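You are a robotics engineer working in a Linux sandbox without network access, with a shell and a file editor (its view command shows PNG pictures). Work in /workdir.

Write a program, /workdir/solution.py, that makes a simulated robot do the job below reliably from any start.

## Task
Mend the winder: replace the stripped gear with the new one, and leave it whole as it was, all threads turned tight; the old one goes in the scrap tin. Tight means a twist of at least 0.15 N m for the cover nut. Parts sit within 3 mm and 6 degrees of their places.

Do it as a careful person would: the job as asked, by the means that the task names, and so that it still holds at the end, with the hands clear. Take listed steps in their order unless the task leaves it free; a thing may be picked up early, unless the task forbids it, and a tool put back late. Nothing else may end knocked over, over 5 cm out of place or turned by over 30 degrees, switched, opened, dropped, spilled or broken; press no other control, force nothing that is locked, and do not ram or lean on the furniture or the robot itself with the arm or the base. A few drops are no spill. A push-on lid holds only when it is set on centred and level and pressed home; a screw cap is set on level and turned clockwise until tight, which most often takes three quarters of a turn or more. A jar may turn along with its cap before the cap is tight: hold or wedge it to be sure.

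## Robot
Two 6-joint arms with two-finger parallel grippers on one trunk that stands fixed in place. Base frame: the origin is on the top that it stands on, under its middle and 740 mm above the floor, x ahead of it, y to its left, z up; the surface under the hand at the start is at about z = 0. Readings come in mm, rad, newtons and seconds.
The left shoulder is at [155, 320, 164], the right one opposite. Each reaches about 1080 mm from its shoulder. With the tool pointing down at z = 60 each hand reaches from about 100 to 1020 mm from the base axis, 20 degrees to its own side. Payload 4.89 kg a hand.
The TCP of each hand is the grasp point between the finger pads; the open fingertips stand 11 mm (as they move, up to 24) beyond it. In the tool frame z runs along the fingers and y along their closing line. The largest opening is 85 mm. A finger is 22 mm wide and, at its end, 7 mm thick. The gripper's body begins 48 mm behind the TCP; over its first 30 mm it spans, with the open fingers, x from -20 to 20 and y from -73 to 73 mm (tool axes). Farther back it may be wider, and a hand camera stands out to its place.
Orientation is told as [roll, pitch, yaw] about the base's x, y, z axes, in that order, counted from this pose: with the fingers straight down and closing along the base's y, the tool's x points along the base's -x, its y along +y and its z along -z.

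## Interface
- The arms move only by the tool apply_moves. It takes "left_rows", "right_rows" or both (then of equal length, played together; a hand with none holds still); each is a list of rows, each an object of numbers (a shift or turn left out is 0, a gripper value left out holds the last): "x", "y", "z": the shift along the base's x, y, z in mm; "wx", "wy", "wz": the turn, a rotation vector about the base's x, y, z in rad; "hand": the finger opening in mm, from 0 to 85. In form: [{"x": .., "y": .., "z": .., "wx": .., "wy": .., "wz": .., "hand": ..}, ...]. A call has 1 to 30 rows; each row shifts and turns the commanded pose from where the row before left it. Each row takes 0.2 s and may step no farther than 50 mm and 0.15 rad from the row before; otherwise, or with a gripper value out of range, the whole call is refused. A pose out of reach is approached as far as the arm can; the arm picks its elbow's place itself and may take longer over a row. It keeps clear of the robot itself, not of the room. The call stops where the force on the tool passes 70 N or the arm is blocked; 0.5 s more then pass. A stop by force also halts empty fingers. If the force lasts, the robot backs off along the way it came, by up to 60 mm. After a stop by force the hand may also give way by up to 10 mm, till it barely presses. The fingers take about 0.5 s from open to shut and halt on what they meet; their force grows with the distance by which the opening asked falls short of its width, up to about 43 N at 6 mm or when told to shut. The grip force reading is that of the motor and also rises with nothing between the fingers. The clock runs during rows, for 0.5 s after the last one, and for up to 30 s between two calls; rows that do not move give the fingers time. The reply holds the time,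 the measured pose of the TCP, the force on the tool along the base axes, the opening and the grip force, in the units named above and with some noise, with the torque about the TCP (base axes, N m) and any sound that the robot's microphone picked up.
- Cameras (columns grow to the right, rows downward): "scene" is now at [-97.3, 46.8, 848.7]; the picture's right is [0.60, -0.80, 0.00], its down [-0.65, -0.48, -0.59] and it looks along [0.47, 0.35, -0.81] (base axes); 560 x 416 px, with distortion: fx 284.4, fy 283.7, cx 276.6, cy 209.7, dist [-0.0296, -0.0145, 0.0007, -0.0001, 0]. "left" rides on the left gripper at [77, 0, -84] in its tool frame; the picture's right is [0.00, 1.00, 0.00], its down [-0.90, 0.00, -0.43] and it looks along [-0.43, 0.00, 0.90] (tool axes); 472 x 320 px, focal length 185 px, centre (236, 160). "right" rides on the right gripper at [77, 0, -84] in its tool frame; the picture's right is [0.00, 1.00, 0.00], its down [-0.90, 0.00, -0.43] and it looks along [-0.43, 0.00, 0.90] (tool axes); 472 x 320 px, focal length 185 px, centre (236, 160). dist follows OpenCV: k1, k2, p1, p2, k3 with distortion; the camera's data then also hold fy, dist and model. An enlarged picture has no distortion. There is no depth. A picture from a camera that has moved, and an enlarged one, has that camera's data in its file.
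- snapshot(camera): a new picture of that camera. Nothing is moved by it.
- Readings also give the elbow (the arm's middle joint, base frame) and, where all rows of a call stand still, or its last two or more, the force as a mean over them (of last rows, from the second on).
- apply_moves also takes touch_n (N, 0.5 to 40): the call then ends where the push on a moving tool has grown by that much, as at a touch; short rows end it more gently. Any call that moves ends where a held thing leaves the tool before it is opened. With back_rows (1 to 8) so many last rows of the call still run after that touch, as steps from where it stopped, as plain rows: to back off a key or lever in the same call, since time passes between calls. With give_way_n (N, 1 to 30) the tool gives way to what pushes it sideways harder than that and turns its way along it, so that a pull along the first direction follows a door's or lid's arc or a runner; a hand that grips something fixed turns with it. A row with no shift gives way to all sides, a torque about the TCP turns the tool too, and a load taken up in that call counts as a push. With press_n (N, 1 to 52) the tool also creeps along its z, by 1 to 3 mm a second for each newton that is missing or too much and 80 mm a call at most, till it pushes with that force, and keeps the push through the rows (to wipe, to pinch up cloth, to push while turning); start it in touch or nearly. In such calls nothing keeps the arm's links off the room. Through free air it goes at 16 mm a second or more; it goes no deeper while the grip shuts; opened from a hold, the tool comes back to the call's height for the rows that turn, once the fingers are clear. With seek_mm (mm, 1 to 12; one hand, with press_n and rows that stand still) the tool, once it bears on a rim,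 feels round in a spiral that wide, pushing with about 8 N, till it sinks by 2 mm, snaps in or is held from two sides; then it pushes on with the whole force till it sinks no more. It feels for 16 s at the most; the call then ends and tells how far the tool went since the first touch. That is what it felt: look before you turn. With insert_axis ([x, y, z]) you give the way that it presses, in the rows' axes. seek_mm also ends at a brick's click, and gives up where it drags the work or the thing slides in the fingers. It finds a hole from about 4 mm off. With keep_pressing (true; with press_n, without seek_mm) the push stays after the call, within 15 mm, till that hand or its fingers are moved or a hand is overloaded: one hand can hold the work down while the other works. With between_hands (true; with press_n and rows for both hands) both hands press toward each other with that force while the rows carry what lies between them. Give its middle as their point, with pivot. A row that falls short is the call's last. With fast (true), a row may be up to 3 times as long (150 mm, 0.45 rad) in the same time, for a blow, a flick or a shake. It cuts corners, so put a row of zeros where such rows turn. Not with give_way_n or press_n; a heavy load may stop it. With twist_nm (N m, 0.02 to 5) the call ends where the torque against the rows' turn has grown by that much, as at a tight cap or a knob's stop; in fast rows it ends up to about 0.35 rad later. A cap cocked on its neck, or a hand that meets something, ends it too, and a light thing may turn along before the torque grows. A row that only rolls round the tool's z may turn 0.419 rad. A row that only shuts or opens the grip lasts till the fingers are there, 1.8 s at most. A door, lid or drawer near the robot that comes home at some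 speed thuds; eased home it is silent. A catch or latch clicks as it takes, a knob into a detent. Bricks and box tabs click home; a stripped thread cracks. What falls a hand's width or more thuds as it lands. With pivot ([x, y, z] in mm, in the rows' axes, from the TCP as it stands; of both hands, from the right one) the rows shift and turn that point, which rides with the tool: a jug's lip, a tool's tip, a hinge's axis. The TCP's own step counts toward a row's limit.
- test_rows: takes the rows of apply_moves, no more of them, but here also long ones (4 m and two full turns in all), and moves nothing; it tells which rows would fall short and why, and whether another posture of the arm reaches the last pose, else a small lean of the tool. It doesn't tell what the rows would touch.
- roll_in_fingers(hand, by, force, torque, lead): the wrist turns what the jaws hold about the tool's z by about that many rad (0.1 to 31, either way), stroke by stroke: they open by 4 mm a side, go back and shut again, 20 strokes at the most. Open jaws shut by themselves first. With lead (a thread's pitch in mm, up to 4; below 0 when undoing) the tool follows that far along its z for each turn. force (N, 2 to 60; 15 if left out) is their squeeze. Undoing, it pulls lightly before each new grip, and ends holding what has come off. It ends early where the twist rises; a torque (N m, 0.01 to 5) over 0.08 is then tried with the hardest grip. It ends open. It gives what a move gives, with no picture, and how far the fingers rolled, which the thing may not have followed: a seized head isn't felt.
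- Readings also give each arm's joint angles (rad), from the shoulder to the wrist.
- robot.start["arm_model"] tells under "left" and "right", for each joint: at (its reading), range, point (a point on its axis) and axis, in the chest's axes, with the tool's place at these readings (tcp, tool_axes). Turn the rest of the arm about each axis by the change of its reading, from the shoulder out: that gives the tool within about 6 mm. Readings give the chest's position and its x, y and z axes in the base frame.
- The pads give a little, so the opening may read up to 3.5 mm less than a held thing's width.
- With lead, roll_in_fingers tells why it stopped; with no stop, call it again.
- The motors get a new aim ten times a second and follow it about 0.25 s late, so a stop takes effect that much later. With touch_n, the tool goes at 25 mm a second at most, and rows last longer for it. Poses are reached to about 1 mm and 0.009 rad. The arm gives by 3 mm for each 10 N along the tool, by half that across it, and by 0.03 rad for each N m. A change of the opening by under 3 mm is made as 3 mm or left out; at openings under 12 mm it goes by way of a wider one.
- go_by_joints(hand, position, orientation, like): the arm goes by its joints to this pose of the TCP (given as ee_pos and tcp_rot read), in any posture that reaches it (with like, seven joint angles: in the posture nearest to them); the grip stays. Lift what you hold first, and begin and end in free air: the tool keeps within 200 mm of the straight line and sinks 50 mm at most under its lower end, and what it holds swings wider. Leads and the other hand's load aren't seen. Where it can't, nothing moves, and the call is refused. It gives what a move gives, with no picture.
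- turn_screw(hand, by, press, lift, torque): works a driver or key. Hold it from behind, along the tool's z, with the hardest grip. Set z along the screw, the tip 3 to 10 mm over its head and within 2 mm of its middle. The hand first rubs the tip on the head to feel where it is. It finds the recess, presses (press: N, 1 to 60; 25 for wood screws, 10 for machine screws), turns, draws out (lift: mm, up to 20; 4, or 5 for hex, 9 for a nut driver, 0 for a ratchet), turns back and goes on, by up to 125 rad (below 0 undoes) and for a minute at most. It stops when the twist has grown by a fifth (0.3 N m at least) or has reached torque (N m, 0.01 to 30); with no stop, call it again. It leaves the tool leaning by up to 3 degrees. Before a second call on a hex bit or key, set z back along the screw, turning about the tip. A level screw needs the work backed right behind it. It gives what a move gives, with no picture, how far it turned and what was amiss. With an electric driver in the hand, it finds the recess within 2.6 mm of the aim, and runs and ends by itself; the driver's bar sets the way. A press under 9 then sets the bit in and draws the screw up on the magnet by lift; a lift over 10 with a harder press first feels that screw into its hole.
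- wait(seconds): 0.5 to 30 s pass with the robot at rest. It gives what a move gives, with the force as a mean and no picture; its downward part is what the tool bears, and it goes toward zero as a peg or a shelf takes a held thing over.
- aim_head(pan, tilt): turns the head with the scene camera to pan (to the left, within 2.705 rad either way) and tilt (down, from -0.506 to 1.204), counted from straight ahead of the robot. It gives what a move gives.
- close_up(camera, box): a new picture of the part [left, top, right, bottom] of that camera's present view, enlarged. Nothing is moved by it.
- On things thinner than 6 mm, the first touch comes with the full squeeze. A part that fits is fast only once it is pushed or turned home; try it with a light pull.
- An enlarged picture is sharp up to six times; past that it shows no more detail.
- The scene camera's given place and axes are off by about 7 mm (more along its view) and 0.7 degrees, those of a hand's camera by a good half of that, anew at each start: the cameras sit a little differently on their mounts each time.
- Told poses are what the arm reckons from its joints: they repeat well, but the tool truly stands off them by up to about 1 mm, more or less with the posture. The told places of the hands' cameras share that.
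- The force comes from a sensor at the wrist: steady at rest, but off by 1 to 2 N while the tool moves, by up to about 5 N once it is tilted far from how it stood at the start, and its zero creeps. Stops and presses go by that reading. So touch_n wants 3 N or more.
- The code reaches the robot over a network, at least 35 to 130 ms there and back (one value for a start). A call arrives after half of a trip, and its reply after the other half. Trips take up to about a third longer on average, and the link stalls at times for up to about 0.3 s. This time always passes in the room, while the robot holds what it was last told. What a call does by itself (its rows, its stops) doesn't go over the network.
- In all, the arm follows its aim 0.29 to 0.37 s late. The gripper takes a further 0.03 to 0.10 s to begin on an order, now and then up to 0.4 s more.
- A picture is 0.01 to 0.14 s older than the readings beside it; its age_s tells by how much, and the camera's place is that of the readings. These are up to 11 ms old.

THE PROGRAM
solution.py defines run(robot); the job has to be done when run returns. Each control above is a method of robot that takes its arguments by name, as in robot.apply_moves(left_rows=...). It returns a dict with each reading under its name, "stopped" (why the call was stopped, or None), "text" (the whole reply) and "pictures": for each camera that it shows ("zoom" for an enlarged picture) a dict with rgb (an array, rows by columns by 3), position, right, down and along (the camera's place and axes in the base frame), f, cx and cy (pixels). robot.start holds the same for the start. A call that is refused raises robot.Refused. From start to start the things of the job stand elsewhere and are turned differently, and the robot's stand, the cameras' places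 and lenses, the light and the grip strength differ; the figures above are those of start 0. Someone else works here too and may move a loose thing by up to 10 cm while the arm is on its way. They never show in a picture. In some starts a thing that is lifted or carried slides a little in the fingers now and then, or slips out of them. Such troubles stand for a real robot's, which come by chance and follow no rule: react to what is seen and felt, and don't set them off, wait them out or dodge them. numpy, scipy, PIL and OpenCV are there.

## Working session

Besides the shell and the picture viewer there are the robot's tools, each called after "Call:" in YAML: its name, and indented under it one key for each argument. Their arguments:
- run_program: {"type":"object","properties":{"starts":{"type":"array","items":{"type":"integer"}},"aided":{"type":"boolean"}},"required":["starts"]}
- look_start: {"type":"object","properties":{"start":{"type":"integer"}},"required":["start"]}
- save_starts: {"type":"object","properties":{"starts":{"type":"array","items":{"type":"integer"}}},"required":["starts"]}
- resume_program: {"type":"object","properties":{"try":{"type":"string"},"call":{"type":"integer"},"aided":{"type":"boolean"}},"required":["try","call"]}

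Start 0 reads:
clock: 0.0
left_ee_pos: [436.9, 591.6, 370.9]
left_tcp_rot: [0.0, 0.0, 0.0]
left_force: [-0.1, 0.3, 0.3]
left_moment: [-0.03, -0.01, 0.0]
left_finger_gap: 85.2
left_grasp_force: 0.1
left_joint angles: [-0.757, -0.234, 0.0, 1.714, 1.482, 1.571, -0.756]
left_elbow: [-6.8, 347.2, 577.1]
right_ee_pos: [472.1, 50.1, 290.1]
right_tcp_rot: [0.0, 0.0, 0.0]
right_force: [-0.1, 0.1, 0.1]
right_moment: [-0.01, -0.02, 0.0]
right_finger_gap: 85.2
right_grasp_force: 0.0
right_joint angles: [0.635, 0.288, 0.0, 1.384, 1.672, 1.571, 0.635]
right_elbow: [153.1, -343.2, 572.0]
chest position: [0.0, -0.1, 163.9]
chest axes: [[1.0, -0.0002, 0.0], [0.0002, 1.0, 0.0], [0.0, 0.0, 1.0]]
head pan, tilt: [0.642, 0.937]
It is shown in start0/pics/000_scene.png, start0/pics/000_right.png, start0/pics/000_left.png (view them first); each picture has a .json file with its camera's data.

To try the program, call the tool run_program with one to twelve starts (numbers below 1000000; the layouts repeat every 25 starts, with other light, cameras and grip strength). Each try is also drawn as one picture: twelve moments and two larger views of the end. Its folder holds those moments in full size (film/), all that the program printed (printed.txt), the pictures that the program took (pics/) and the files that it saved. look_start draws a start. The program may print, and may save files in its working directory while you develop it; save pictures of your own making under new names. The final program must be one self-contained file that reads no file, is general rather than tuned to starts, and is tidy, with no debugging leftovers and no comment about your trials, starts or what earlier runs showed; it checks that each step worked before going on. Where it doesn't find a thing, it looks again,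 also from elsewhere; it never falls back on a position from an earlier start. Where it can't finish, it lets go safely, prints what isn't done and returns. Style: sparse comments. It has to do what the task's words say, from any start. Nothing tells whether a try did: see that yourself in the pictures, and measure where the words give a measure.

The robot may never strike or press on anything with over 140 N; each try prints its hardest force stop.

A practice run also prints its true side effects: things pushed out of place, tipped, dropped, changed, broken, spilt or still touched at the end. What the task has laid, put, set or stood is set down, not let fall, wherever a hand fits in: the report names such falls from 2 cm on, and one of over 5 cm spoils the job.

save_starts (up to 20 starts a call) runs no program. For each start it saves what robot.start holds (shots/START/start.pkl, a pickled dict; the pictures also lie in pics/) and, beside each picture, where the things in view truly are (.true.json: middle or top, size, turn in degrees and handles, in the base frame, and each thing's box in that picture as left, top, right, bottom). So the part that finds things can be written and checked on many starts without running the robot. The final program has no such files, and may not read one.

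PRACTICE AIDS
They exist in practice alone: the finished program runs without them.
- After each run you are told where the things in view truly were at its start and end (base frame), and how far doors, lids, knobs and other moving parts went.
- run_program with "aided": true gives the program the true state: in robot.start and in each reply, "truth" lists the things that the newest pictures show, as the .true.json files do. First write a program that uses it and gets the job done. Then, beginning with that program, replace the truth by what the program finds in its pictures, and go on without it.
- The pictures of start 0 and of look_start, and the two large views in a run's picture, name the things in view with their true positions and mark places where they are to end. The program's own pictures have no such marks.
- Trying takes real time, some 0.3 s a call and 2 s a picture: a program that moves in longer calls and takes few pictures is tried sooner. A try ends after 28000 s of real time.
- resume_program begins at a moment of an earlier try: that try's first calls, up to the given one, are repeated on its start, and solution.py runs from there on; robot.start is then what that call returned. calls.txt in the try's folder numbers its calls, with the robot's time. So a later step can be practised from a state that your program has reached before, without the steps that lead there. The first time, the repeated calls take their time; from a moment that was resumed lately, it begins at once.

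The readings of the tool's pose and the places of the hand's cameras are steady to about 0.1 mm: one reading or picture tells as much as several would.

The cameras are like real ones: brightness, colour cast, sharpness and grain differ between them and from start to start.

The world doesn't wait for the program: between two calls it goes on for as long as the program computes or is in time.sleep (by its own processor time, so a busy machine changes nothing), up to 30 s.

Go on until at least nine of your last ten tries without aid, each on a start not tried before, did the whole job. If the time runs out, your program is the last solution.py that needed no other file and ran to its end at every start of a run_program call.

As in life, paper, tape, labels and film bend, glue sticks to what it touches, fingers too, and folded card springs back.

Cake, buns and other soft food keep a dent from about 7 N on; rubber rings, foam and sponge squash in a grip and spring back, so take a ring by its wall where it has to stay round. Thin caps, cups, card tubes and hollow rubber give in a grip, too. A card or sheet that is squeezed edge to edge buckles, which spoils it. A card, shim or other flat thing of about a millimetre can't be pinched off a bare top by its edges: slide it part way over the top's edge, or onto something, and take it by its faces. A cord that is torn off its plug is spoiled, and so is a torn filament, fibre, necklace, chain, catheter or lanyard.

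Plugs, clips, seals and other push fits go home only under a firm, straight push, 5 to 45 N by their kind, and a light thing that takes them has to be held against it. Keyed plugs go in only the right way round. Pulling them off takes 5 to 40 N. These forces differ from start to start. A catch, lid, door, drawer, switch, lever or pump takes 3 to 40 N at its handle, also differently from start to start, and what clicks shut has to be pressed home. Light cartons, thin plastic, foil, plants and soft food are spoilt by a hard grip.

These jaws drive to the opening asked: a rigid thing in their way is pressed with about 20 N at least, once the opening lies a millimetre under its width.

```bash
cd /workdir; ls -laR . | head -50; cat start0/pics/*.json; nproc; python3 -c "import cv2, numpy, scipy; print(cv2.__version__, numpy.__version__, scipy.__version__)"
```

```text
.:
total 16
drwxr-xr-x  4 agent agent 4096 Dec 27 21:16 .
drwxr-xr-x 22 root  root  4096 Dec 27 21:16 ..
drwxr-xr-x  2 agent agent 4096 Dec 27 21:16 pics
drwxr-xr-x  3 agent agent 4096 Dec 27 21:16 start0

./pics:
total 8
drwxr-xr-x 2 agent agent 4096 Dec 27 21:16 .
drwxr-xr-x 4 agent agent 4096 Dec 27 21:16 ..

./start0:
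total 12
drwxr-xr-x 3 agent agent 4096 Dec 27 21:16 .
drwxr-xr-x 4 agent agent 4096 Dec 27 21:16 ..
drwxr-xr-x 2 agent agent 4096 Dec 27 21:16 pics

./start0/pics:
total 832
drwxr-xr-x 2 agent agent   4096 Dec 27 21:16 .
drwxr-xr-x 3 agent agent   4096 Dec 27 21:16 ..
-rw-r--r-- 1 agent agent    191 Jan  1  1970 000_left.json
-rw-r--r-- 1 agent agent 253222 Jan  1  1970 000_left.png
-rw-r--r-- 1 agent agent    189 Jan  1  1970 000_right.json
-rw-r--r-- 1 agent agent 215355 Jan  1  1970 000_right.png
-rw-r--r-- 1 agent agent    274 Jan  1  1970 000_scene.json
-rw-r--r-- 1 agent agent 359584 Jan  1  1970 000_scene.png
{"position": [360.3, 591.1, 455.5], "right": [0.0003, 1.0, 0.0011], "down": [0.9034, -0.0008, 0.4287], "along": [0.4287, 0.0008, -0.9034], "f": 185.2, "cx": 236.0, "cy": 160.0, "age_s": 0.09}{"position": [396.0, 50.2, 375.0], "right": [0.0012, 1.0, 0.0], "down": [0.9037, -0.0011, 0.4281], "along": [0.4281, -0.0005, -0.9037], "f": 185.2, "cx": 236.0, "cy": 160.0, "age_s": 0.091}{"position": [-97.3, 46.8, 848.7], "right": [0.5984, -0.8012, 0.0], "down": [-0.6456, -0.4822, -0.5922], "along": [0.4745, 0.3544, -0.8058], "f": 284.4, "cx": 276.6, "cy": 209.7, "fy": 283.7, "dist": [-0.0296, -0.0145, 0.0007, -0.0001, 0], "model": "radial", "age_s": 0.086}2
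4.12.0 2.3.5 1.16.1
```

View /workdir/start0/pics/000_scene.png

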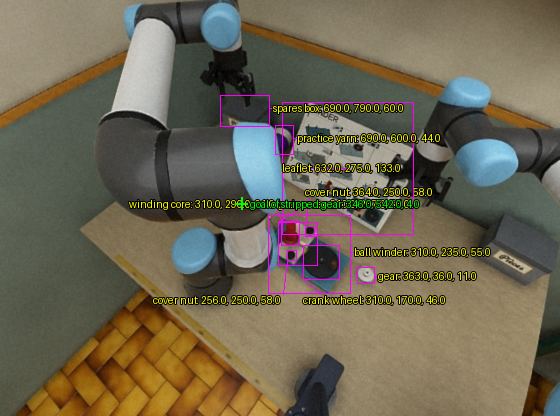

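View /workdir/start0/pics/000_right.png

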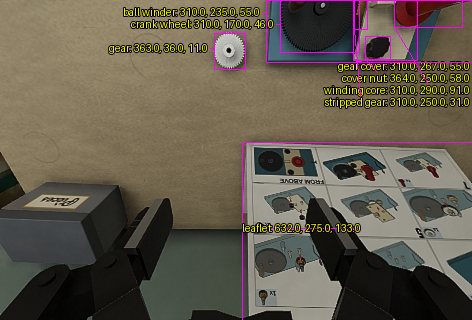

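View /workdir/start0/pics/000_left.png

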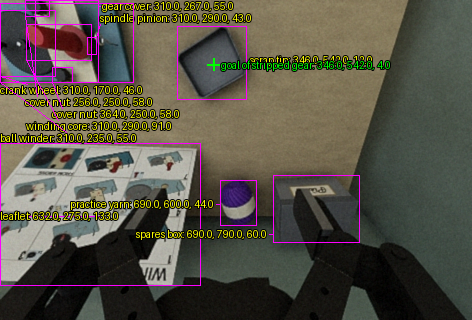

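Call:
save_starts:
  starts: [0,1,2,3,4,5,6,7,8,9,10,11,12,13,14,15,16,17,18,19]

```text
shots/0: start.pkl, pics/000_scene.true.json, pics/000_right.true.json, pics/000_left.true.json
shots/1: start.pkl, pics/000_scene.true.json, pics/000_right.true.json, pics/000_left.true.json
shots/2: start.pkl, pics/000_scene.true.json, pics/000_right.true.json, pics/000_left.true.json
shots/3: start.pkl, pics/000_scene.true.json, pics/000_right.true.json, pics/000_left.true.json
shots/4: start.pkl, pics/000_scene.true.json, pics/000_right.true.json, pics/000_left.true.json
shots/5: start.pkl, pics/000_scene.true.json, pics/000_right.true.json, pics/000_left.true.json
shots/6: start.pkl, pics/000_scene.true.json, pics/000_right.true.json, pics/000_left.true.json
shots/7: start.pkl, pics/000_scene.true.json, pics/000_right.true.json, pics/000_left.true.json
shots/8: start.pkl, pics/000_scene.true.json, pics/000_right.true.json, pics/000_left.true.json
shots/9: start.pkl, pics/000_scene.true.json, pics/000_right.true.json, pics/000_left.true.json
shots/10: start.pkl, pics/000_scene.true.json, pics/000_right.true.json, pics/000_left.true.json
shots/11: start.pkl, pics/000_scene.true.json, pics/000_right.true.json, pics/000_left.true.json
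shots/12: start.pkl, pics/000_scene.true.json, pics/000_right.true.json, pics/000_left.true.json
shots/13: start.pkl, pics/000_scene.true.json, pics/000_right.true.json, pics/000_left.true.json
shots/14: start.pkl, pics/000_scene.true.json, pics/000_right.true.json, pics/000_left.true.json
shots/15: start.pkl, pics/000_scene.true.json, pics/000_right.true.json, pics/000_left.true.json
shots/16: start.pkl, pics/000_scene.true.json, pics/000_right.true.json, pics/000_left.true.json
shots/17: start.pkl, pics/000_scene.true.json, pics/000_right.true.json, pics/000_left.true.json
shots/18: start.pkl, pics/000_scene.true.json, pics/000_right.true.json, pics/000_left.true.json
shots/19: start.pkl, pics/000_scene.true.json, pics/000_right.true.json, pics/000_left.true.json
```

Call:
look_start:
  start: 1

```text
clock: 0.0
left_ee_pos: [533.6, 598.9, 380.2]
left_tcp_rot: [0.0, 0.0, 0.0]
left_force: [-0.2, 0.0, -0.1]
left_moment: [0.0, -0.03, 0.0]
left_finger_gap: 85.3
left_grasp_force: 0.0
left_joint angles: [-0.63, -0.005, 0.0, 1.491, 1.485, 1.571, -0.63]
left_elbow: [61.9, 413.0, 589.0]
right_ee_pos: [475.4, 1.4, 297.9]
right_tcp_rot: [0.0, -0.002, 0.0]
right_force: [0.0, -0.1, 0.0]
right_moment: [0.02, 0.0, 0.0]
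right_finger_gap: 85.3
right_grasp_force: 0.0
right_joint angles: [0.565, 0.204, 0.0, 1.471, 1.677, 1.573, 0.565]
right_elbow: [129.1, -367.9, 580.0]
chest position: [0.1, 0.0, 164.0]
chest axes: [[1.0, -0.0002, 0.0], [0.0002, 1.0, 0.0], [0.0, 0.0, 1.0]]
head pan, tilt: [0.756, 1.11]
pictures: runs/002_start1/pics/000_scene.png, runs/002_start1/pics/000_right.png, runs/002_start1/pics/000_left.png
```

```bash
cd /workdir; cat shots/0/pics/000_scene.true.json; echo; cat shots/0/pics/000_right.true.json; echo; cat shots/0/pics/000_left.true.json; python3 -c "
import pickle
d=pickle.load(open('shots/0/start.pkl','rb'))
for k,v in d.items():
    if k=='pictures':
        for c,p in v.items(): print(c,{a:(b.shape if a=='rgb' else b) for a,b in p.items()})
    else: print(k,v)
"
```

```text
{"time_s": 0.0, "things": [{"name": "crank wheel", "centre": [310.0, 170.0, 46.0], "size": [109.0, 109.0, 52.0], "yaw": -90.0, "tilt": 0, "foot_top_z": [20.0, 72.0], "box": [303, 245, 339, 279]}, {"name": "spindle pinion", "centre": [310.0, 290.0, 43.0], "size": [29.0, 28.0, 46.0], "yaw": -90.0, "tilt": 0, "foot_top_z": [20.0, 66.0]}, {"name": "gear", "centre": [363.0, 36.0, 11.0], "size": [49.0, 49.0, 22.0], "yaw": 36.0, "tilt": 0, "foot_top_z": [0.0, 22.0], "box": [357, 267, 374, 283]}, {"name": "gear cover", "centre": [310.0, 267.0, 55.0], "size": [77.0, 136.0, 23.0], "yaw": -90.0, "tilt": 0, "foot_top_z": [43.0, 66.0], "box": [278, 222, 317, 265]}, {"name": "cover nut", "centre": [256.0, 250.0, 58.0], "size": [27.0, 26.0, 20.0], "yaw": -90.0, "tilt": 0, "foot_top_z": [48.0, 68.0], "box": [287, 250, 296, 260]}, {"name": "cover nut", "centre": [364.0, 250.0, 58.0], "size": [27.0, 26.0, 20.0], "yaw": -90.0, "tilt": 0, "foot_top_z": [48.0, 68.0], "box": [305, 226, 314, 236]}, {"name": "winding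 core", "centre": [310.0, 290.0, 91.0], "size": [56.0, 56.0, 78.0], "yaw": -90.0, "tilt": 0, "foot_top_z": [52.0, 130.0], "box": [281, 221, 299, 245]}, {"name": "stripped gear", "centre": [310.0, 250.0, 31.0], "size": [49.0, 49.0, 22.0], "yaw": -90.0, "tilt": 0, "foot_top_z": [20.0, 42.0]}, {"name": "scrap tin", "top": [346.0, 542.0, 4.0], "size": [104.0, 84.0], "yaw": -62.0}, {"name": "leaflet", "centre": [632.0, 275.0, 133.0], "size": [420.0, 193.0, 265.0], "yaw": -92.0, "tilt": 0, "foot_top_z": [0.0, 265.0], "box": [282, 102, 413, 234]}, {"name": "ball winder", "centre": [310.0, 235.0, 55.0], "size": [271.0, 140.0, 111.0], "yaw": -90.0, "tilt": 0, "foot_top_z": [0.0, 111.0], "box": [268, 215, 350, 293]}, {"name": "scrap tin", "centre": [346.0, 542.0, 12.0], "size": [120.0, 100.0, 24.0], "yaw": -62.0, "tilt": 0, "foot_top_z": [0.0, 24.0]}, {"name": "practice yarn", "centre": [690.0, 600.0, 44.0], "size": [83.0, 120.0, 87.0], "yaw": -76.0, "tilt": 0, "foot_top_z": [0.0, 87.0], "box": [275, 125, 293, 154]}, {"name": "spares box", "centre": [690.0, 790.0, 60.0], "size": [170.0, 115.0, 120.0], "yaw": -86.0, "tilt": 0, "foot_top_z": [0.0, 120.0], "box": [220, 95, 269, 126]}]}
{"time_s": 0.0, "things": [{"name": "crank wheel", "centre": [310.0, 170.0, 46.0], "size": [109.0, 109.0, 52.0], "yaw": -90.0, "tilt": 0, "foot_top_z": [20.0, 72.0], "box": [280, 0, 359, 52]}, {"name": "spindle pinion", "centre": [310.0, 290.0, 43.0], "size": [29.0, 28.0, 46.0], "yaw": -90.0, "tilt": 0, "foot_top_z": [20.0, 66.0]}, {"name": "gear", "centre": [363.0, 36.0, 11.0], "size": [49.0, 49.0, 22.0], "yaw": 36.0, "tilt": 0, "foot_top_z": [0.0, 22.0], "box": [214, 33, 245, 69]}, {"name": "gear cover", "centre": [310.0, 267.0, 55.0], "size": [77.0, 136.0, 23.0], "yaw": -90.0, "tilt": 0, "foot_top_z":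 [43.0, 66.0], "box": [353, 0, 417, 60]}, {"name": "cover nut", "centre": [256.0, 250.0, 58.0], "size": [27.0, 26.0, 20.0], "yaw": -90.0, "tilt": 0, "foot_top_z": [48.0, 68.0]}, {"name": "cover nut", "centre": [364.0, 250.0, 58.0], "size": [27.0, 26.0, 20.0], "yaw": -90.0, "tilt": 0, "foot_top_z": [48.0, 68.0], "box": [365, 36, 390, 59]}, {"name": "winding core", "centre": [310.0, 290.0, 91.0], "size": [56.0, 56.0, 78.0], "yaw": -90.0, "tilt": 0, "foot_top_z": [52.0, 130.0], "box": [394, 0, 462, 27]}, {"name": "stripped gear", "centre": [310.0, 250.0, 31.0], "size": [49.0, 49.0, 22.0], "yaw": -90.0, "tilt": 0, "foot_top_z": [20.0, 42.0], "box": [354, 0, 367, 29]}, {"name": "scrap tin", "top": [346.0, 542.0, 4.0], "size": [104.0, 84.0], "yaw": -62.0}, {"name": "leaflet", "centre": [632.0, 275.0, 133.0], "size": [420.0, 193.0, 265.0], "yaw": -92.0, "tilt": 0, "foot_top_z": [0.0, 265.0], "box": [242, 142, 472, 320]}, {"name": "ball winder", "centre": [310.0, 235.0, 55.0], "size": [271.0, 140.0, 111.0], "yaw": -90.0, "tilt": 0, "foot_top_z": [0.0, 111.0], "box": [266, 0, 472, 62]}, {"name": "scrap tin", "centre": [346.0, 542.0, 12.0], "size": [120.0, 100.0, 24.0], "yaw": -62.0, "tilt": 0, "foot_top_z": [0.0, 24.0]}, {"name": "practice yarn", "centre": [690.0, 600.0, 44.0], "size": [83.0, 120.0, 87.0], "yaw": -76.0, "tilt": 0, "foot_top_z": [0.0, 87.0]}, {"name": "spares box", "centre": [690.0, 790.0, 60.0], "size": [170.0, 115.0, 120.0], "yaw": -86.0, "tilt": 0, "foot_top_z": [0.0, 120.0]}]}
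{"time_s": 0.0, "things": [{"name": "crank wheel", "centre": [310.0, 170.0, 46.0], "size": [109.0, 109.0, 52.0], "yaw": -90.0, "tilt": 0, "foot_top_z": [20.0, 72.0], "box": [0, 10, 55, 76]}, {"name": "spindle pinion", "centre": [310.0, 290.0, 43.0], "size": [29.0, 28.0, 46.0], "yaw": -90.0, "tilt": 0, "foot_top_z": [20.0, 66.0], "box": [87, 37, 96, 54]}, {"name": "gear", "centre": [363.0, 36.0, 11.0], "size": [49.0, 49.0, 22.0], "yaw": 36.0, "tilt": 0, "foot_top_z": [0.0, 22.0]}, {"name": "gear cover", "centre": [310.0, 267.0, 55.0], "size": [77.0, 136.0, 23.0], "yaw": -90.0, "tilt": 0, "foot_top_z": [43.0, 66.0], "box": [35, 0, 98, 82]}, {"name": "cover nut", "centre": [256.0, 250.0, 58.0], "size": [27.0, 26.0, 20.0], "yaw": -90.0, "tilt": 0, "foot_top_z": [48.0, 68.0], "box": [25, 0, 49, 16]}, {"name": "cover nut", "centre": [364.0, 250.0, 58.0], "size": [27.0, 26.0, 20.0], "yaw": -90.0, "tilt": 0, "foot_top_z": [48.0, 68.0], "box": [52, 67, 72, 82]}, {"name": "winding core", "centre": [310.0, 290.0, 91.0], "size": [56.0, 56.0, 78.0], "yaw": -90.0, "tilt": 0, "foot_top_z": [52.0, 130.0], "box": [26, 24, 91, 60]}, {"name": "stripped gear", "centre": [310.0, 250.0, 31.0], "size": [49.0, 49.0, 22.0], "yaw": -90.0, "tilt": 0, "foot_top_z": [20.0, 42.0]}, {"name": "scrap tin", "top": [346.0, 542.0, 4.0], "size": [104.0, 84.0], "yaw": -62.0}, {"name": "leaflet", "centre": [632.0, 275.0, 133.0], "size": [420.0, 193.0, 265.0], "yaw": -92.0, "tilt": 0, "foot_top_z": [0.0, 265.0], "box": [0, 143, 200, 285]}, {"name": "ball winder", "centre": [310.0, 235.0, 55.0], "size": [271.0, 140.0, 111.0], "yaw": -90.0, "tilt": 0, "foot_top_z": [0.0, 111.0], "box": [0, 3, 133, 82]}, {"name": "scrap tin", "centre": [346.0, 542.0, 12.0], "size": [120.0, 100.0, 24.0], "yaw": -62.0, "tilt": 0, "foot_top_z":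 [0.0, 24.0], "box": [177, 26, 246, 99]}, {"name": "practice yarn", "centre": [690.0, 600.0, 44.0], "size": [83.0, 120.0, 87.0], "yaw": -76.0, "tilt": 0, "foot_top_z": [0.0, 87.0], "box": [220, 180, 256, 225]}, {"name": "spares box", "centre": [690.0, 790.0, 60.0], "size": [170.0, 115.0, 120.0], "yaw": -86.0, "tilt": 0, "foot_top_z": [0.0, 120.0], "box": [273, 175, 359, 242]}]}stopped None
text clock: 0.0
left_ee_pos: [436.9, 591.6, 370.9]
left_tcp_rot: [0.0, 0.0, 0.0]
left_force: [-0.1, 0.3, 0.3]
left_moment: [-0.03, -0.01, 0.0]
left_finger_gap: 85.2
left_grasp_force: 0.1
left_joint angles: [-0.757, -0.234, 0.0, 1.714, 1.482, 1.571, -0.756]
left_elbow: [-6.8, 347.2, 577.1]
right_ee_pos: [472.1, 50.1, 290.1]
right_tcp_rot: [0.0, 0.0, 0.0]
right_force: [-0.1, 0.1, 0.1]
right_moment: [-0.01, -0.02, 0.0]
right_finger_gap: 85.2
right_grasp_force: 0.0
right_joint angles: [0.635, 0.288, 0.0, 1.384, 1.672, 1.571, 0.635]
right_elbow: [153.1, -343.2, 572.0]
chest position: [0.0, -0.1, 163.9]
chest axes: [[1.0, -0.0002, 0.0], [0.0002, 1.0, 0.0], [0.0, 0.0, 1.0]]
head pan, tilt: [0.642, 0.937]
clock 0.0
left_ee_pos [436.9, 591.6, 370.9]
left_tcp_rot [0.0, 0.0, 0.0]
left_force [-0.1, 0.3, 0.3]
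left_moment [-0.03, -0.01, 0.0]
left_finger_gap 85.2
left_grasp_force 0.1
left_joint angles [-0.757, -0.234, 0.0, 1.714, 1.482, 1.571, -0.756]
left_elbow [-6.8, 347.2, 577.1]
right_ee_pos [472.1, 50.1, 290.1]
right_tcp_rot [0.0, 0.0, 0.0]
right_force [-0.1, 0.1, 0.1]
right_moment [-0.01, -0.02, 0.0]
right_finger_gap 85.2
right_grasp_force 0.0
right_joint angles [0.635, 0.288, 0.0, 1.384, 1.672, 1.571, 0.635]
right_elbow [153.1, -343.2, 572.0]
chest position [0.0, -0.1, 163.9]
chest axes [[1.0, -0.0002, 0.0], [0.0002, 1.0, 0.0], [0.0, 0.0, 1.0]]
head pan, tilt [0.642, 0.937]
scene {'position': array([-97.3,  46.8, 848.7]), 'right': array([ 0.5984, -0.8012,  0.    ]), 'down': array([-0.6456, -0.4822, -0.5922]), 'along': array([ 0.4745,  0.3544, -0.8058]), 'f': 284.4, 'cx': 276.6, 'cy': 209.7, 'fy': 283.7, 'dist': array([-0.0296, -0.0145,  0.0007, -0.0001,  0.    ]), 'model': 'radial', 'age_s': 0.086, 'rgb': (416, 560, 3)}
right {'position': array([396. ,  50.2, 375. ]), 'right': array([0.0012, 1.    , 0.    ]), 'down': array([ 0.9037, -0.0011,  0.4281]), 'along': array([ 4.281e-01, -5.000e-04, -9.037e-01]), 'f': 185.2, 'cx': 236.0, 'cy': 160.0, 'age_s': 0.091, 'rgb': (320, 472, 3)}
left {'position': array([360.3, 591.1, 455.5]), 'right': array([3.0e-04, 1.0e+00, 1.1e-03]), 'down': array([ 9.034e-01, -8.000e-04,  4.287e-01]), 'along': array([ 4.287e-01,  8.000e-04, -9.034e-01]), 'f': 185.2, 'cx': 236.0, 'cy': 160.0, 'age_s': 0.09, 'rgb': (320, 472, 3)}
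arm_model {'left': {'at': [-0.75712, -0.23457, 0.00017, 1.71479, 1.48091, 1.57097, -0.75608], 'range': [[-2.96706, 2.96706], [-1.65806, 1.95477], [0.0, 0.0], [0.03491, 2.86234], [-1.15192, 4.76475], [-2.96706, 2.96706], [-3.05433, 3.05433]], 'point': [[60.0, 420.0, 0.0], [154.8, 319.7, 0.0], [154.8, 319.7, 0.0], [-7.0, 347.1, 413.4], [276.8, 615.2, 448.9], [364.0, 522.9, 448.9], [436.7, 591.6, 349.0]], 'axis': [[0.0, 0.0, -1.0], [-0.6868, 0.7269, 0.0], [0.0, 0.0, 0.0], [-0.6868, 0.7269, 0.0], [0.6868, -0.7269, 0.0], [0.7269, 0.6868, 0.0008], [-0.0005, -0.0007, 1.0]], 'slides': [False, False, False, False, False, False, False], 'tcp': [436.8, 591.7, 206.9], 'tool_axes': [[-1.0, -0.0009, -0.0005], [-0.0009, 1.0, 0.0007], [0.0005, 0.0007, -1.0]]}, 'right': {'at': [0.63513, 0.28763, 0.0, 1.38387, 1.67133, 1.57097, 0.63513], 'range': [[-2.96706, 2.96706], [-1.65806, 1.95477], [0.0, 0.0], [0.03491, 2.86234], [-1.15192, 4.76475], [-2.96706, 2.96706], [-3.05433, 3.05433]], 'point': [[60.0, -420.0, 0.0], [-21.9, -308.9, 0.0], [-21.9, -308.9, 0.0], [152.9, -342.8, 407.6], [466.9, -111.5, 368.2], [391.5, -9.2, 368.2], [472.0, 50.1, 268.1]], 'axis': [[0.0, 0.0, 1.0], [-0.5932, 0.805, 0.0], [0.0, 0.0, 0.0], [-0.5932, 0.805, 0.0], [0.5932, -0.805, 0.0], [-0.805, -0.5932, 0.0002], [-0.0001, -0.0002, -1.0]], 'slides': [False, False, False, False, False, False, False], 'tcp': [472.0, 50.0, 126.1], 'tool_axes': [[-1.0, 0.0001, 0.0001], [0.0001, 1.0, -0.0002], [-0.0001, -0.0002, -1.0]]}}
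```

Call:
save_starts:
  starts: [20,21,22,23,24]

```text
shots/20: start.pkl, pics/000_scene.true.json, pics/000_right.true.json, pics/000_left.true.json
shots/21: start.pkl, pics/000_scene.true.json, pics/000_right.true.json, pics/000_left.true.json
shots/22: start.pkl, pics/000_scene.true.json, pics/000_right.true.json, pics/000_left.true.json
shots/23: start.pkl, pics/000_scene.true.json, pics/000_right.true.json, pics/000_left.true.json
shots/24: start.pkl, pics/000_scene.true.json, pics/000_right.true.json, pics/000_left.true.json
```

```bash
cd /workdir; python3 -c "
import pickle,json
for s in range(25):
    d=pickle.load(open(f'shots/{s}/start.pkl','rb'))
    T={}
    for c in ['scene','left','right']:
        for t in json.load(open(f'shots/{s}/pics/000_{c}.true.json'))['things']:
            if 'centre' in t: T[(t['name'],tuple(t['centre']))]=t
    print('==',s,d['left_ee_pos'],d['right_ee_pos'],d['head pan, tilt'])
    for k,t in sorted(T.items()): print('   ',t['name'],t['centre'],t['size'],t['yaw'],t['foot_top_z'])
" > all_truth.txt; head -150 all_truth.txt
```

```text
== 0 [436.9, 591.6, 370.9] [472.1, 50.1, 290.1] [0.642, 0.937]
    ball winder [310.0, 235.0, 55.0] [271.0, 140.0, 111.0] -90.0 [0.0, 111.0]
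    cover nut [256.0, 250.0, 58.0] [27.0, 26.0, 20.0] -90.0 [48.0, 68.0]
    cover nut [364.0, 250.0, 58.0] [27.0, 26.0, 20.0] -90.0 [48.0, 68.0]
    crank wheel [310.0, 170.0, 46.0] [109.0, 109.0, 52.0] -90.0 [20.0, 72.0]
    gear [363.0, 36.0, 11.0] [49.0, 49.0, 22.0] 36.0 [0.0, 22.0]
    gear cover [310.0, 267.0, 55.0] [77.0, 136.0, 23.0] -90.0 [43.0, 66.0]
    leaflet [632.0, 275.0, 133.0] [420.0, 193.0, 265.0] -92.0 [0.0, 265.0]
    practice yarn [690.0, 600.0, 44.0] [83.0, 120.0, 87.0] -76.0 [0.0, 87.0]
    scrap tin [346.0, 542.0, 12.0] [120.0, 100.0, 24.0] -62.0 [0.0, 24.0]
    spares box [690.0, 790.0, 60.0] [170.0, 115.0, 120.0] -86.0 [0.0, 120.0]
    spindle pinion [310.0, 290.0, 43.0] [29.0, 28.0, 46.0] -90.0 [20.0, 66.0]
    stripped gear [310.0, 250.0, 31.0] [49.0, 49.0, 22.0] -90.0 [20.0, 42.0]
    winding core [310.0, 290.0, 91.0] [56.0, 56.0, 78.0] -90.0 [52.0, 130.0]
== 1 [533.6, 598.9, 380.2] [475.4, 1.4, 297.9] [0.756, 1.11]
    ball winder [310.0, 185.0, 55.0] [271.0, 140.0, 111.0] -90.0 [0.0, 111.0]
    cover nut [256.0, 200.0, 58.0] [27.0, 26.0, 20.0] -90.0 [48.0, 68.0]
    cover nut [364.0, 200.0, 58.0] [27.0, 26.0, 20.0] -90.0 [48.0, 68.0]
    crank wheel [310.0, 120.0, 46.0] [109.0, 109.0, 52.0] -90.0 [20.0, 72.0]
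    gear [452.0, 129.0, 11.0] [49.0, 49.0, 22.0] -147.0 [0.0, 22.0]
    gear cover [310.0, 217.0, 55.0] [77.0, 136.0, 23.0] -90.0 [43.0, 66.0]
    leaflet [639.0, 132.0, 133.0] [420.0, 193.0, 265.0] -88.0 [0.0, 265.0]
    practice yarn [690.0, 550.0, 44.0] [83.0, 120.0, 87.0] -76.0 [0.0, 87.0]
    scrap tin [316.0, 507.0, 12.0] [120.0, 100.0, 24.0] -118.0 [0.0, 24.0]
    spares box [690.0, 740.0, 60.0] [170.0, 115.0, 120.0] -86.0 [0.0, 120.0]
    stripped gear [310.0, 200.0, 31.0] [49.0, 49.0, 22.0] -90.0 [20.0, 42.0]
    winding core [310.0, 240.0, 91.0] [56.0, 56.0, 78.0] -90.0 [52.0, 130.0]
== 2 [384.3, 456.4, 361.6] [383.9, 55.5, 336.7] [0.538, 1.037]
    ball winder [260.0, 235.0, 55.0] [271.0, 140.0, 111.0] -90.0 [0.0, 111.0]
    cover nut [206.0, 250.0, 58.0] [27.0, 26.0, 20.0] -90.0 [48.0, 68.0]
    cover nut [314.0, 250.0, 58.0] [27.0, 26.0, 20.0] -90.0 [48.0, 68.0]
    crank wheel [260.0, 170.0, 46.0] [109.0, 109.0, 52.0] -90.0 [20.0, 72.0]
    gear [387.0, 176.0, 11.0] [49.0, 49.0, 22.0] -85.0 [0.0, 22.0]
    gear cover [260.0, 267.0, 55.0] [77.0, 136.0, 23.0] -90.0 [43.0, 66.0]
    leaflet [553.0, 263.0, 133.0] [420.0, 193.0, 265.0] -88.0 [0.0, 265.0]
    practice yarn [640.0, 600.0, 44.0] [83.0, 120.0, 87.0] -76.0 [0.0, 87.0]
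    scrap tin [355.0, 493.0, 12.0] [120.0, 100.0, 24.0] -121.0 [0.0, 24.0]
    stripped gear [260.0, 250.0, 31.0] [49.0, 49.0, 22.0] -90.0 [20.0, 42.0]
    winding core [260.0, 290.0, 91.0] [56.0, 56.0, 78.0] -90.0 [52.0, 130.0]
== 3 [379.2, 564.7, 358.1] [384.9, 52.4, 390.7] [0.515, 1.009]
    ball winder [310.0, 185.0, 55.0] [271.0, 140.0, 111.0] -90.0 [0.0, 111.0]
    cover nut [256.0, 200.0, 58.0] [27.0, 26.0, 20.0] -90.0 [48.0, 68.0]
    cover nut [364.0, 200.0, 58.0] [27.0, 26.0, 20.0] -90.0 [48.0, 68.0]
    crank wheel [310.0, 120.0, 46.0] [109.0, 109.0, 52.0] -90.0 [20.0, 72.0]
    gear [172.0, 91.0, 11.0] [49.0, 49.0, 22.0] 41.0 [0.0, 22.0]
    gear cover [310.0, 217.0, 55.0] [77.0, 136.0, 23.0] -90.0 [43.0, 66.0]
    leaflet [626.0, 176.0, 133.0] [420.0, 193.0, 265.0] -89.0 [0.0, 265.0]
    practice yarn [690.0, 550.0, 44.0] [83.0, 120.0, 87.0] -76.0 [0.0, 87.0]
    scrap tin [411.0, 450.0, 12.0] [120.0, 100.0, 24.0] -61.0 [0.0, 24.0]
    spindle pinion [310.0, 240.0, 43.0] [29.0, 28.0, 46.0] -90.0 [20.0, 66.0]
    stripped gear [310.0, 200.0, 31.0] [49.0, 49.0, 22.0] -90.0 [20.0, 42.0]
    winding core [310.0, 240.0, 91.0] [56.0, 56.0, 78.0] -90.0 [52.0, 130.0]
== 4 [390.0, 490.2, 373.5] [465.6, 91.3, 307.8] [0.534, 1.127]
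    ball winder [310.0, 185.0, 55.0] [271.0, 140.0, 111.0] -90.0 [0.0, 111.0]
    cover nut [256.0, 200.0, 58.0] [27.0, 26.0, 20.0] -90.0 [48.0, 68.0]
    cover nut [364.0, 200.0, 58.0] [27.0, 26.0, 20.0] -90.0 [48.0, 68.0]
    crank wheel [310.0, 120.0, 46.0] [109.0, 109.0, 52.0] -90.0 [20.0, 72.0]
    gear [149.0, 106.0, 11.0] [49.0, 49.0, 22.0] -179.0 [0.0, 22.0]
    gear cover [310.0, 217.0, 55.0] [77.0, 136.0, 23.0] -90.0 [43.0, 66.0]
    leaflet [628.0, 140.0, 133.0] [420.0, 193.0, 265.0] -84.0 [0.0, 265.0]
    practice yarn [690.0, 550.0, 44.0] [83.0, 120.0, 87.0] -76.0 [0.0, 87.0]
    scrap tin [228.0, 450.0, 12.0] [120.0, 100.0, 24.0] -91.0 [0.0, 24.0]
    stripped gear [310.0, 200.0, 31.0] [49.0, 49.0, 22.0] -90.0 [20.0, 42.0]
    winding core [310.0, 240.0, 91.0] [56.0, 56.0, 78.0] -90.0 [52.0, 130.0]
== 5 [448.8, 616.7, 301.5] [474.3, -13.4, 394.6] [0.232, 1.096]
    ball winder [310.0, 135.0, 55.0] [271.0, 140.0, 111.0] -90.0 [0.0, 111.0]
    cover nut [256.0, 150.0, 58.0] [27.0, 26.0, 20.0] -90.0 [48.0, 68.0]
    cover nut [364.0, 150.0, 58.0] [27.0, 26.0, 20.0] -90.0 [48.0, 68.0]
    crank wheel [310.0, 70.0, 46.0] [109.0, 109.0, 52.0] -90.0 [20.0, 72.0]
    gear [181.0, -79.0, 11.0] [49.0, 49.0, 22.0] 135.0 [0.0, 22.0]
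    gear cover [310.0, 167.0, 55.0] [77.0, 136.0, 23.0] -90.0 [43.0, 66.0]
    leaflet [634.0, 183.0, 133.0] [420.0, 193.0, 265.0] -88.0 [0.0, 265.0]
    practice yarn [690.0, 500.0, 44.0] [83.0, 120.0, 87.0] -76.0 [0.0, 87.0]
    scrap tin [365.0, 361.0, 12.0] [120.0, 100.0, 24.0] -83.0 [0.0, 24.0]
    spares box [690.0, 690.0, 60.0] [170.0, 115.0, 120.0] -86.0 [0.0, 120.0]
    stripped gear [310.0, 150.0, 31.0] [49.0, 49.0, 22.0] -90.0 [20.0, 42.0]
    winding core [310.0, 190.0, 91.0] [56.0, 56.0, 78.0] -90.0 [52.0, 130.0]
== 6 [485.6, 508.2, 294.0] [471.0, 55.4, 293.2] [0.634, 1.108]
    ball winder [310.0, 185.0, 55.0] [271.0, 140.0, 111.0] -90.0 [0.0, 111.0]
    cover nut [256.0, 200.0, 58.0] [27.0, 26.0, 20.0] -90.0 [48.0, 68.0]
    cover nut [364.0, 200.0, 58.0] [27.0, 26.0, 20.0] -90.0 [48.0, 68.0]
    crank wheel [310.0, 120.0, 46.0] [109.0, 109.0, 52.0] -90.0 [20.0, 72.0]
    gear [117.0, 106.0, 11.0] [49.0, 49.0, 22.0] 65.0 [0.0, 22.0]
    gear cover [310.0, 218.0, 55.0] [77.0, 136.0, 23.0] -90.0 [43.0, 66.0]
    leaflet [606.0, 177.0, 133.0] [420.0, 193.0, 265.0] -81.0 [0.0, 265.0]
    practice yarn [690.0, 550.0, 44.0] [83.0, 120.0, 87.0] -76.0 [0.0, 87.0]
    spares box [690.0, 740.0, 60.0] [170.0, 115.0, 120.0] -86.0 [0.0, 120.0]
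    spindle pinion [310.0, 240.0, 43.0] [29.0, 28.0, 46.0] -90.0 [20.0, 66.0]
    stripped gear [310.0, 200.0, 31.0] [49.0, 49.0, 22.0] -90.0 [20.0, 42.0]
    winding core [310.0, 240.0, 91.0] [56.0, 56.0, 78.0] -90.0 [52.0, 130.0]
== 7 [541.4, 571.0, 333.4] [387.1, 35.7, 343.9] [0.398, 1.091]
    ball winder [260.0, 235.0, 55.0] [271.0, 140.0, 111.0] -90.0 [0.0, 111.0]
    cover nut [206.0, 250.0, 58.0] [27.0, 26.0, 20.0] -90.0 [48.0, 68.0]
    cover nut [314.0, 250.0, 58.0] [27.0, 26.0, 20.0] -90.0 [48.0, 68.0]
    crank wheel [260.0, 170.0, 46.0] [109.0, 109.0, 52.0] -90.0 [20.0, 72.0]
    gear [402.0, 89.0, 11.0] [49.0, 49.0, 22.0] -173.0 [0.0, 22.0]
    gear cover [260.0, 267.0, 55.0] [77.0, 136.0, 23.0] -90.0 [43.0, 66.0]
    leaflet [590.0, 236.0, 133.0] [420.0, 193.0, 265.0] -85.0 [0.0, 265.0]
    practice yarn [640.0, 600.0, 44.0] [83.0, 120.0, 87.0] -76.0 [0.0, 87.0]
    scrap tin [304.0, 471.0, 12.0] [120.0, 100.0, 24.0] -108.0 [0.0, 24.0]
    spares box [640.0, 790.0, 60.0] [170.0, 115.0, 120.0] -86.0 [0.0, 120.0]
    stripped gear [260.0, 250.0, 31.0] [49.0, 49.0, 22.0] -90.0 [20.0, 42.0]
    winding core [260.0, 290.0, 91.0] [56.0, 56.0, 78.0] -90.0 [52.0, 130.0]
== 8 [437.3, 677.5, 307.0] [474.2, 27.3, 299.4] [0.82, 1.201]
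    ball winder [310.0, 235.0, 55.0] [271.0, 140.0, 111.0] -90.0 [0.0, 111.0]
    cover nut [256.0, 250.0, 58.0] [27.0, 26.0, 20.0] -90.0 [48.0, 68.0]
    cover nut [364.0, 250.0, 58.0] [27.0, 26.0, 20.0] -90.0 [48.0, 68.0]
    crank wheel [310.0, 170.0, 46.0] [109.0, 109.0, 52.0] -90.0 [20.0, 72.0]
    gear [277.0, 18.0, 11.0] [49.0, 49.0, 22.0] -109.0 [0.0, 22.0]
    gear cover [310.0, 267.0, 55.0] [77.0, 136.0, 23.0] -90.0 [43.0, 66.0]
    leaflet [575.0, 261.0, 133.0] [420.0, 193.0, 265.0] -70.0 [0.0, 265.0]
    practice yarn [690.0, 600.0, 44.0] [83.0, 120.0, 87.0] -76.0 [0.0, 87.0]
    scrap tin [274.0, 520.0, 12.0] [120.0, 100.0, 24.0] -80.0 [0.0, 24.0]
    spares box [690.0, 790.0, 60.0] [170.0, 115.0, 120.0] -86.0 [0.0, 120.0]
    spindle pinion [310.0, 290.0, 43.0] [29.0, 28.0, 46.0] -90.0 [20.0, 66.0]
    stripped gear [310.0, 250.0, 31.0] [49.0, 49.0, 22.0] -90.0 [20.0, 42.0]
    winding core [310.0, 290.0, 91.0] [56.0, 56.0, 78.0] -90.0 [52.0, 130.0]
== 9 [388.1, 602.9, 330.3] [466.7, 87.0, 265.6] [0.754, 1.025]
    ball winder [260.0, 235.0, 55.0] [271.0, 140.0, 111.0] -90.0 [0.0, 111.0]
    cover nut [206.0, 250.0, 58.0] [27.0, 26.0, 20.0] -90.0 [48.0, 68.0]
    cover nut [314.0, 250.0, 58.0] [27.0, 26.0, 20.0] -90.0 [48.0, 68.0]
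    crank wheel [260.0, 170.0, 46.0] [109.0, 109.0, 52.0] -90.0 [20.0, 72.0]
    gear [153.0, -7.0, 11.0] [49.0, 49.0, 22.0] 17.0 [0.0, 22.0]
    gear cover [260.0, 267.0, 55.0] [77.0, 136.0, 23.0] -90.0 [43.0, 66.0]
    leaflet [550.0, 265.0, 133.0] [420.0, 193.0, 265.0] -89.0 [0.0, 265.0]
    practice yarn [640.0, 600.0, 44.0] [83.0, 120.0, 87.0] -76.0 [0.0, 87.0]
    scrap tin [346.0, 498.0, 12.0] [120.0, 100.0, 24.0] -52.0 [0.0, 24.0]
    spares box [640.0, 790.0, 60.0] [170.0, 115.0, 120.0] -86.0 [0.0, 120.0]
    spindle pinion [260.0, 290.0, 43.0] [29.0, 28.0, 46.0] -90.0 [20.0, 66.0]
    winding core [260.0, 290.0, 91.0] [56.0, 56.0, 78.0] -90.0 [52.0, 130.0]
== 10 [460.7, 482.8, 347.8] [387.0, 34.0, 383.0] [0.869, 1.168]
    ball winder [260.0, 235.0, 55.0] [271.0, 140.0, 111.0] -90.0 [0.0, 111.0]
    cover nut [206.0, 250.0, 58.0] [27.0, 26.0, 20.0] -90.0 [48.0, 68.0]
    cover nut [314.0, 250.0, 58.0] [27.0, 26.0, 20.0] -90.0 [48.0, 68.0]
    crank wheel [260.0, 170.0, 46.0] [109.0, 109.0, 52.0] -90.0 [20.0, 72.0]
    gear [411.0, 150.0, 11.0] [49.0, 49.0, 22.0] -135.0 [0.0, 22.0]
    gear cover [260.0, 267.0, 55.0] [77.0, 136.0, 23.0] -90.0 [43.0, 66.0]
    leaflet [589.0, 292.0, 133.0] [420.0, 193.0, 265.0] -92.0 [0.0, 265.0]
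    practice yarn [640.0, 600.0, 44.0] [83.0, 120.0, 87.0] -76.0 [0.0, 87.0]
    scrap tin [340.0, 473.0, 12.0] [120.0, 100.0, 24.0] -50.0 [0.0, 24.0]
    stripped gear [260.0, 250.0, 31.0] [49.0, 49.0, 22.0] -90.0 [20.0, 42.0]
    winding core [260.0, 290.0, 91.0] [56.0, 56.0, 78.0] -90.0 [52.0, 130.0]
== 11 [380.4, 478.9, 354.9] [387.3, 33.6, 320.1] [0.469, 1.023]
    ball winder [310.0, 235.0, 55.0] [271.0, 140.0, 111.0] -90.0 [0.0, 111.0]
    cover nut [256.0, 250.0, 58.0] [27.0, 26.0, 20.0] -90.0 [48.0, 68.0]
    cover nut [364.0, 250.0, 58.0] [27.0, 26.0, 20.0] -90.0 [48.0, 68.0]
    crank wheel [310.0, 170.0, 46.0] [109.0, 109.0, 52.0] -90.0 [20.0, 72.0]
    gear [319.0, 34.0, 11.0] [49.0, 49.0, 22.0] 54.0 [0.0, 22.0]
    gear cover [310.0, 267.0, 55.0] [77.0, 136.0, 23.0] -90.0 [43.0, 66.0]
    leaflet [585.0, 102.0, 133.0] [420.0, 193.0, 265.0] -74.0 [0.0, 265.0]
```

```bash
cd /workdir; python3 -c "
import pickle,cv2,numpy as np
for g in range(5):
    ims=[]
    for s in range(g*5,g*5+5):
        d=pickle.load(open(f'shots/{s}/start.pkl','rb'))
        row=[]
        for c in ['scene','left','right']:
            im=d['pictures'][c]['rgb'][:,:,::-1]
            im=cv2.resize(im,(int(im.shape[1]*320/im.shape[0]),320),interpolation=cv2.INTER_AREA)
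            row.append(im)
        r=np.hstack(row).copy(); cv2.putText(r,str(s),(5,25),0,1,(0,255,255),2)
        ims.append(r)
    cv2.imwrite(f'pics/m{g}.png',np.vstack(ims))
"
```

```text
(no output)
```

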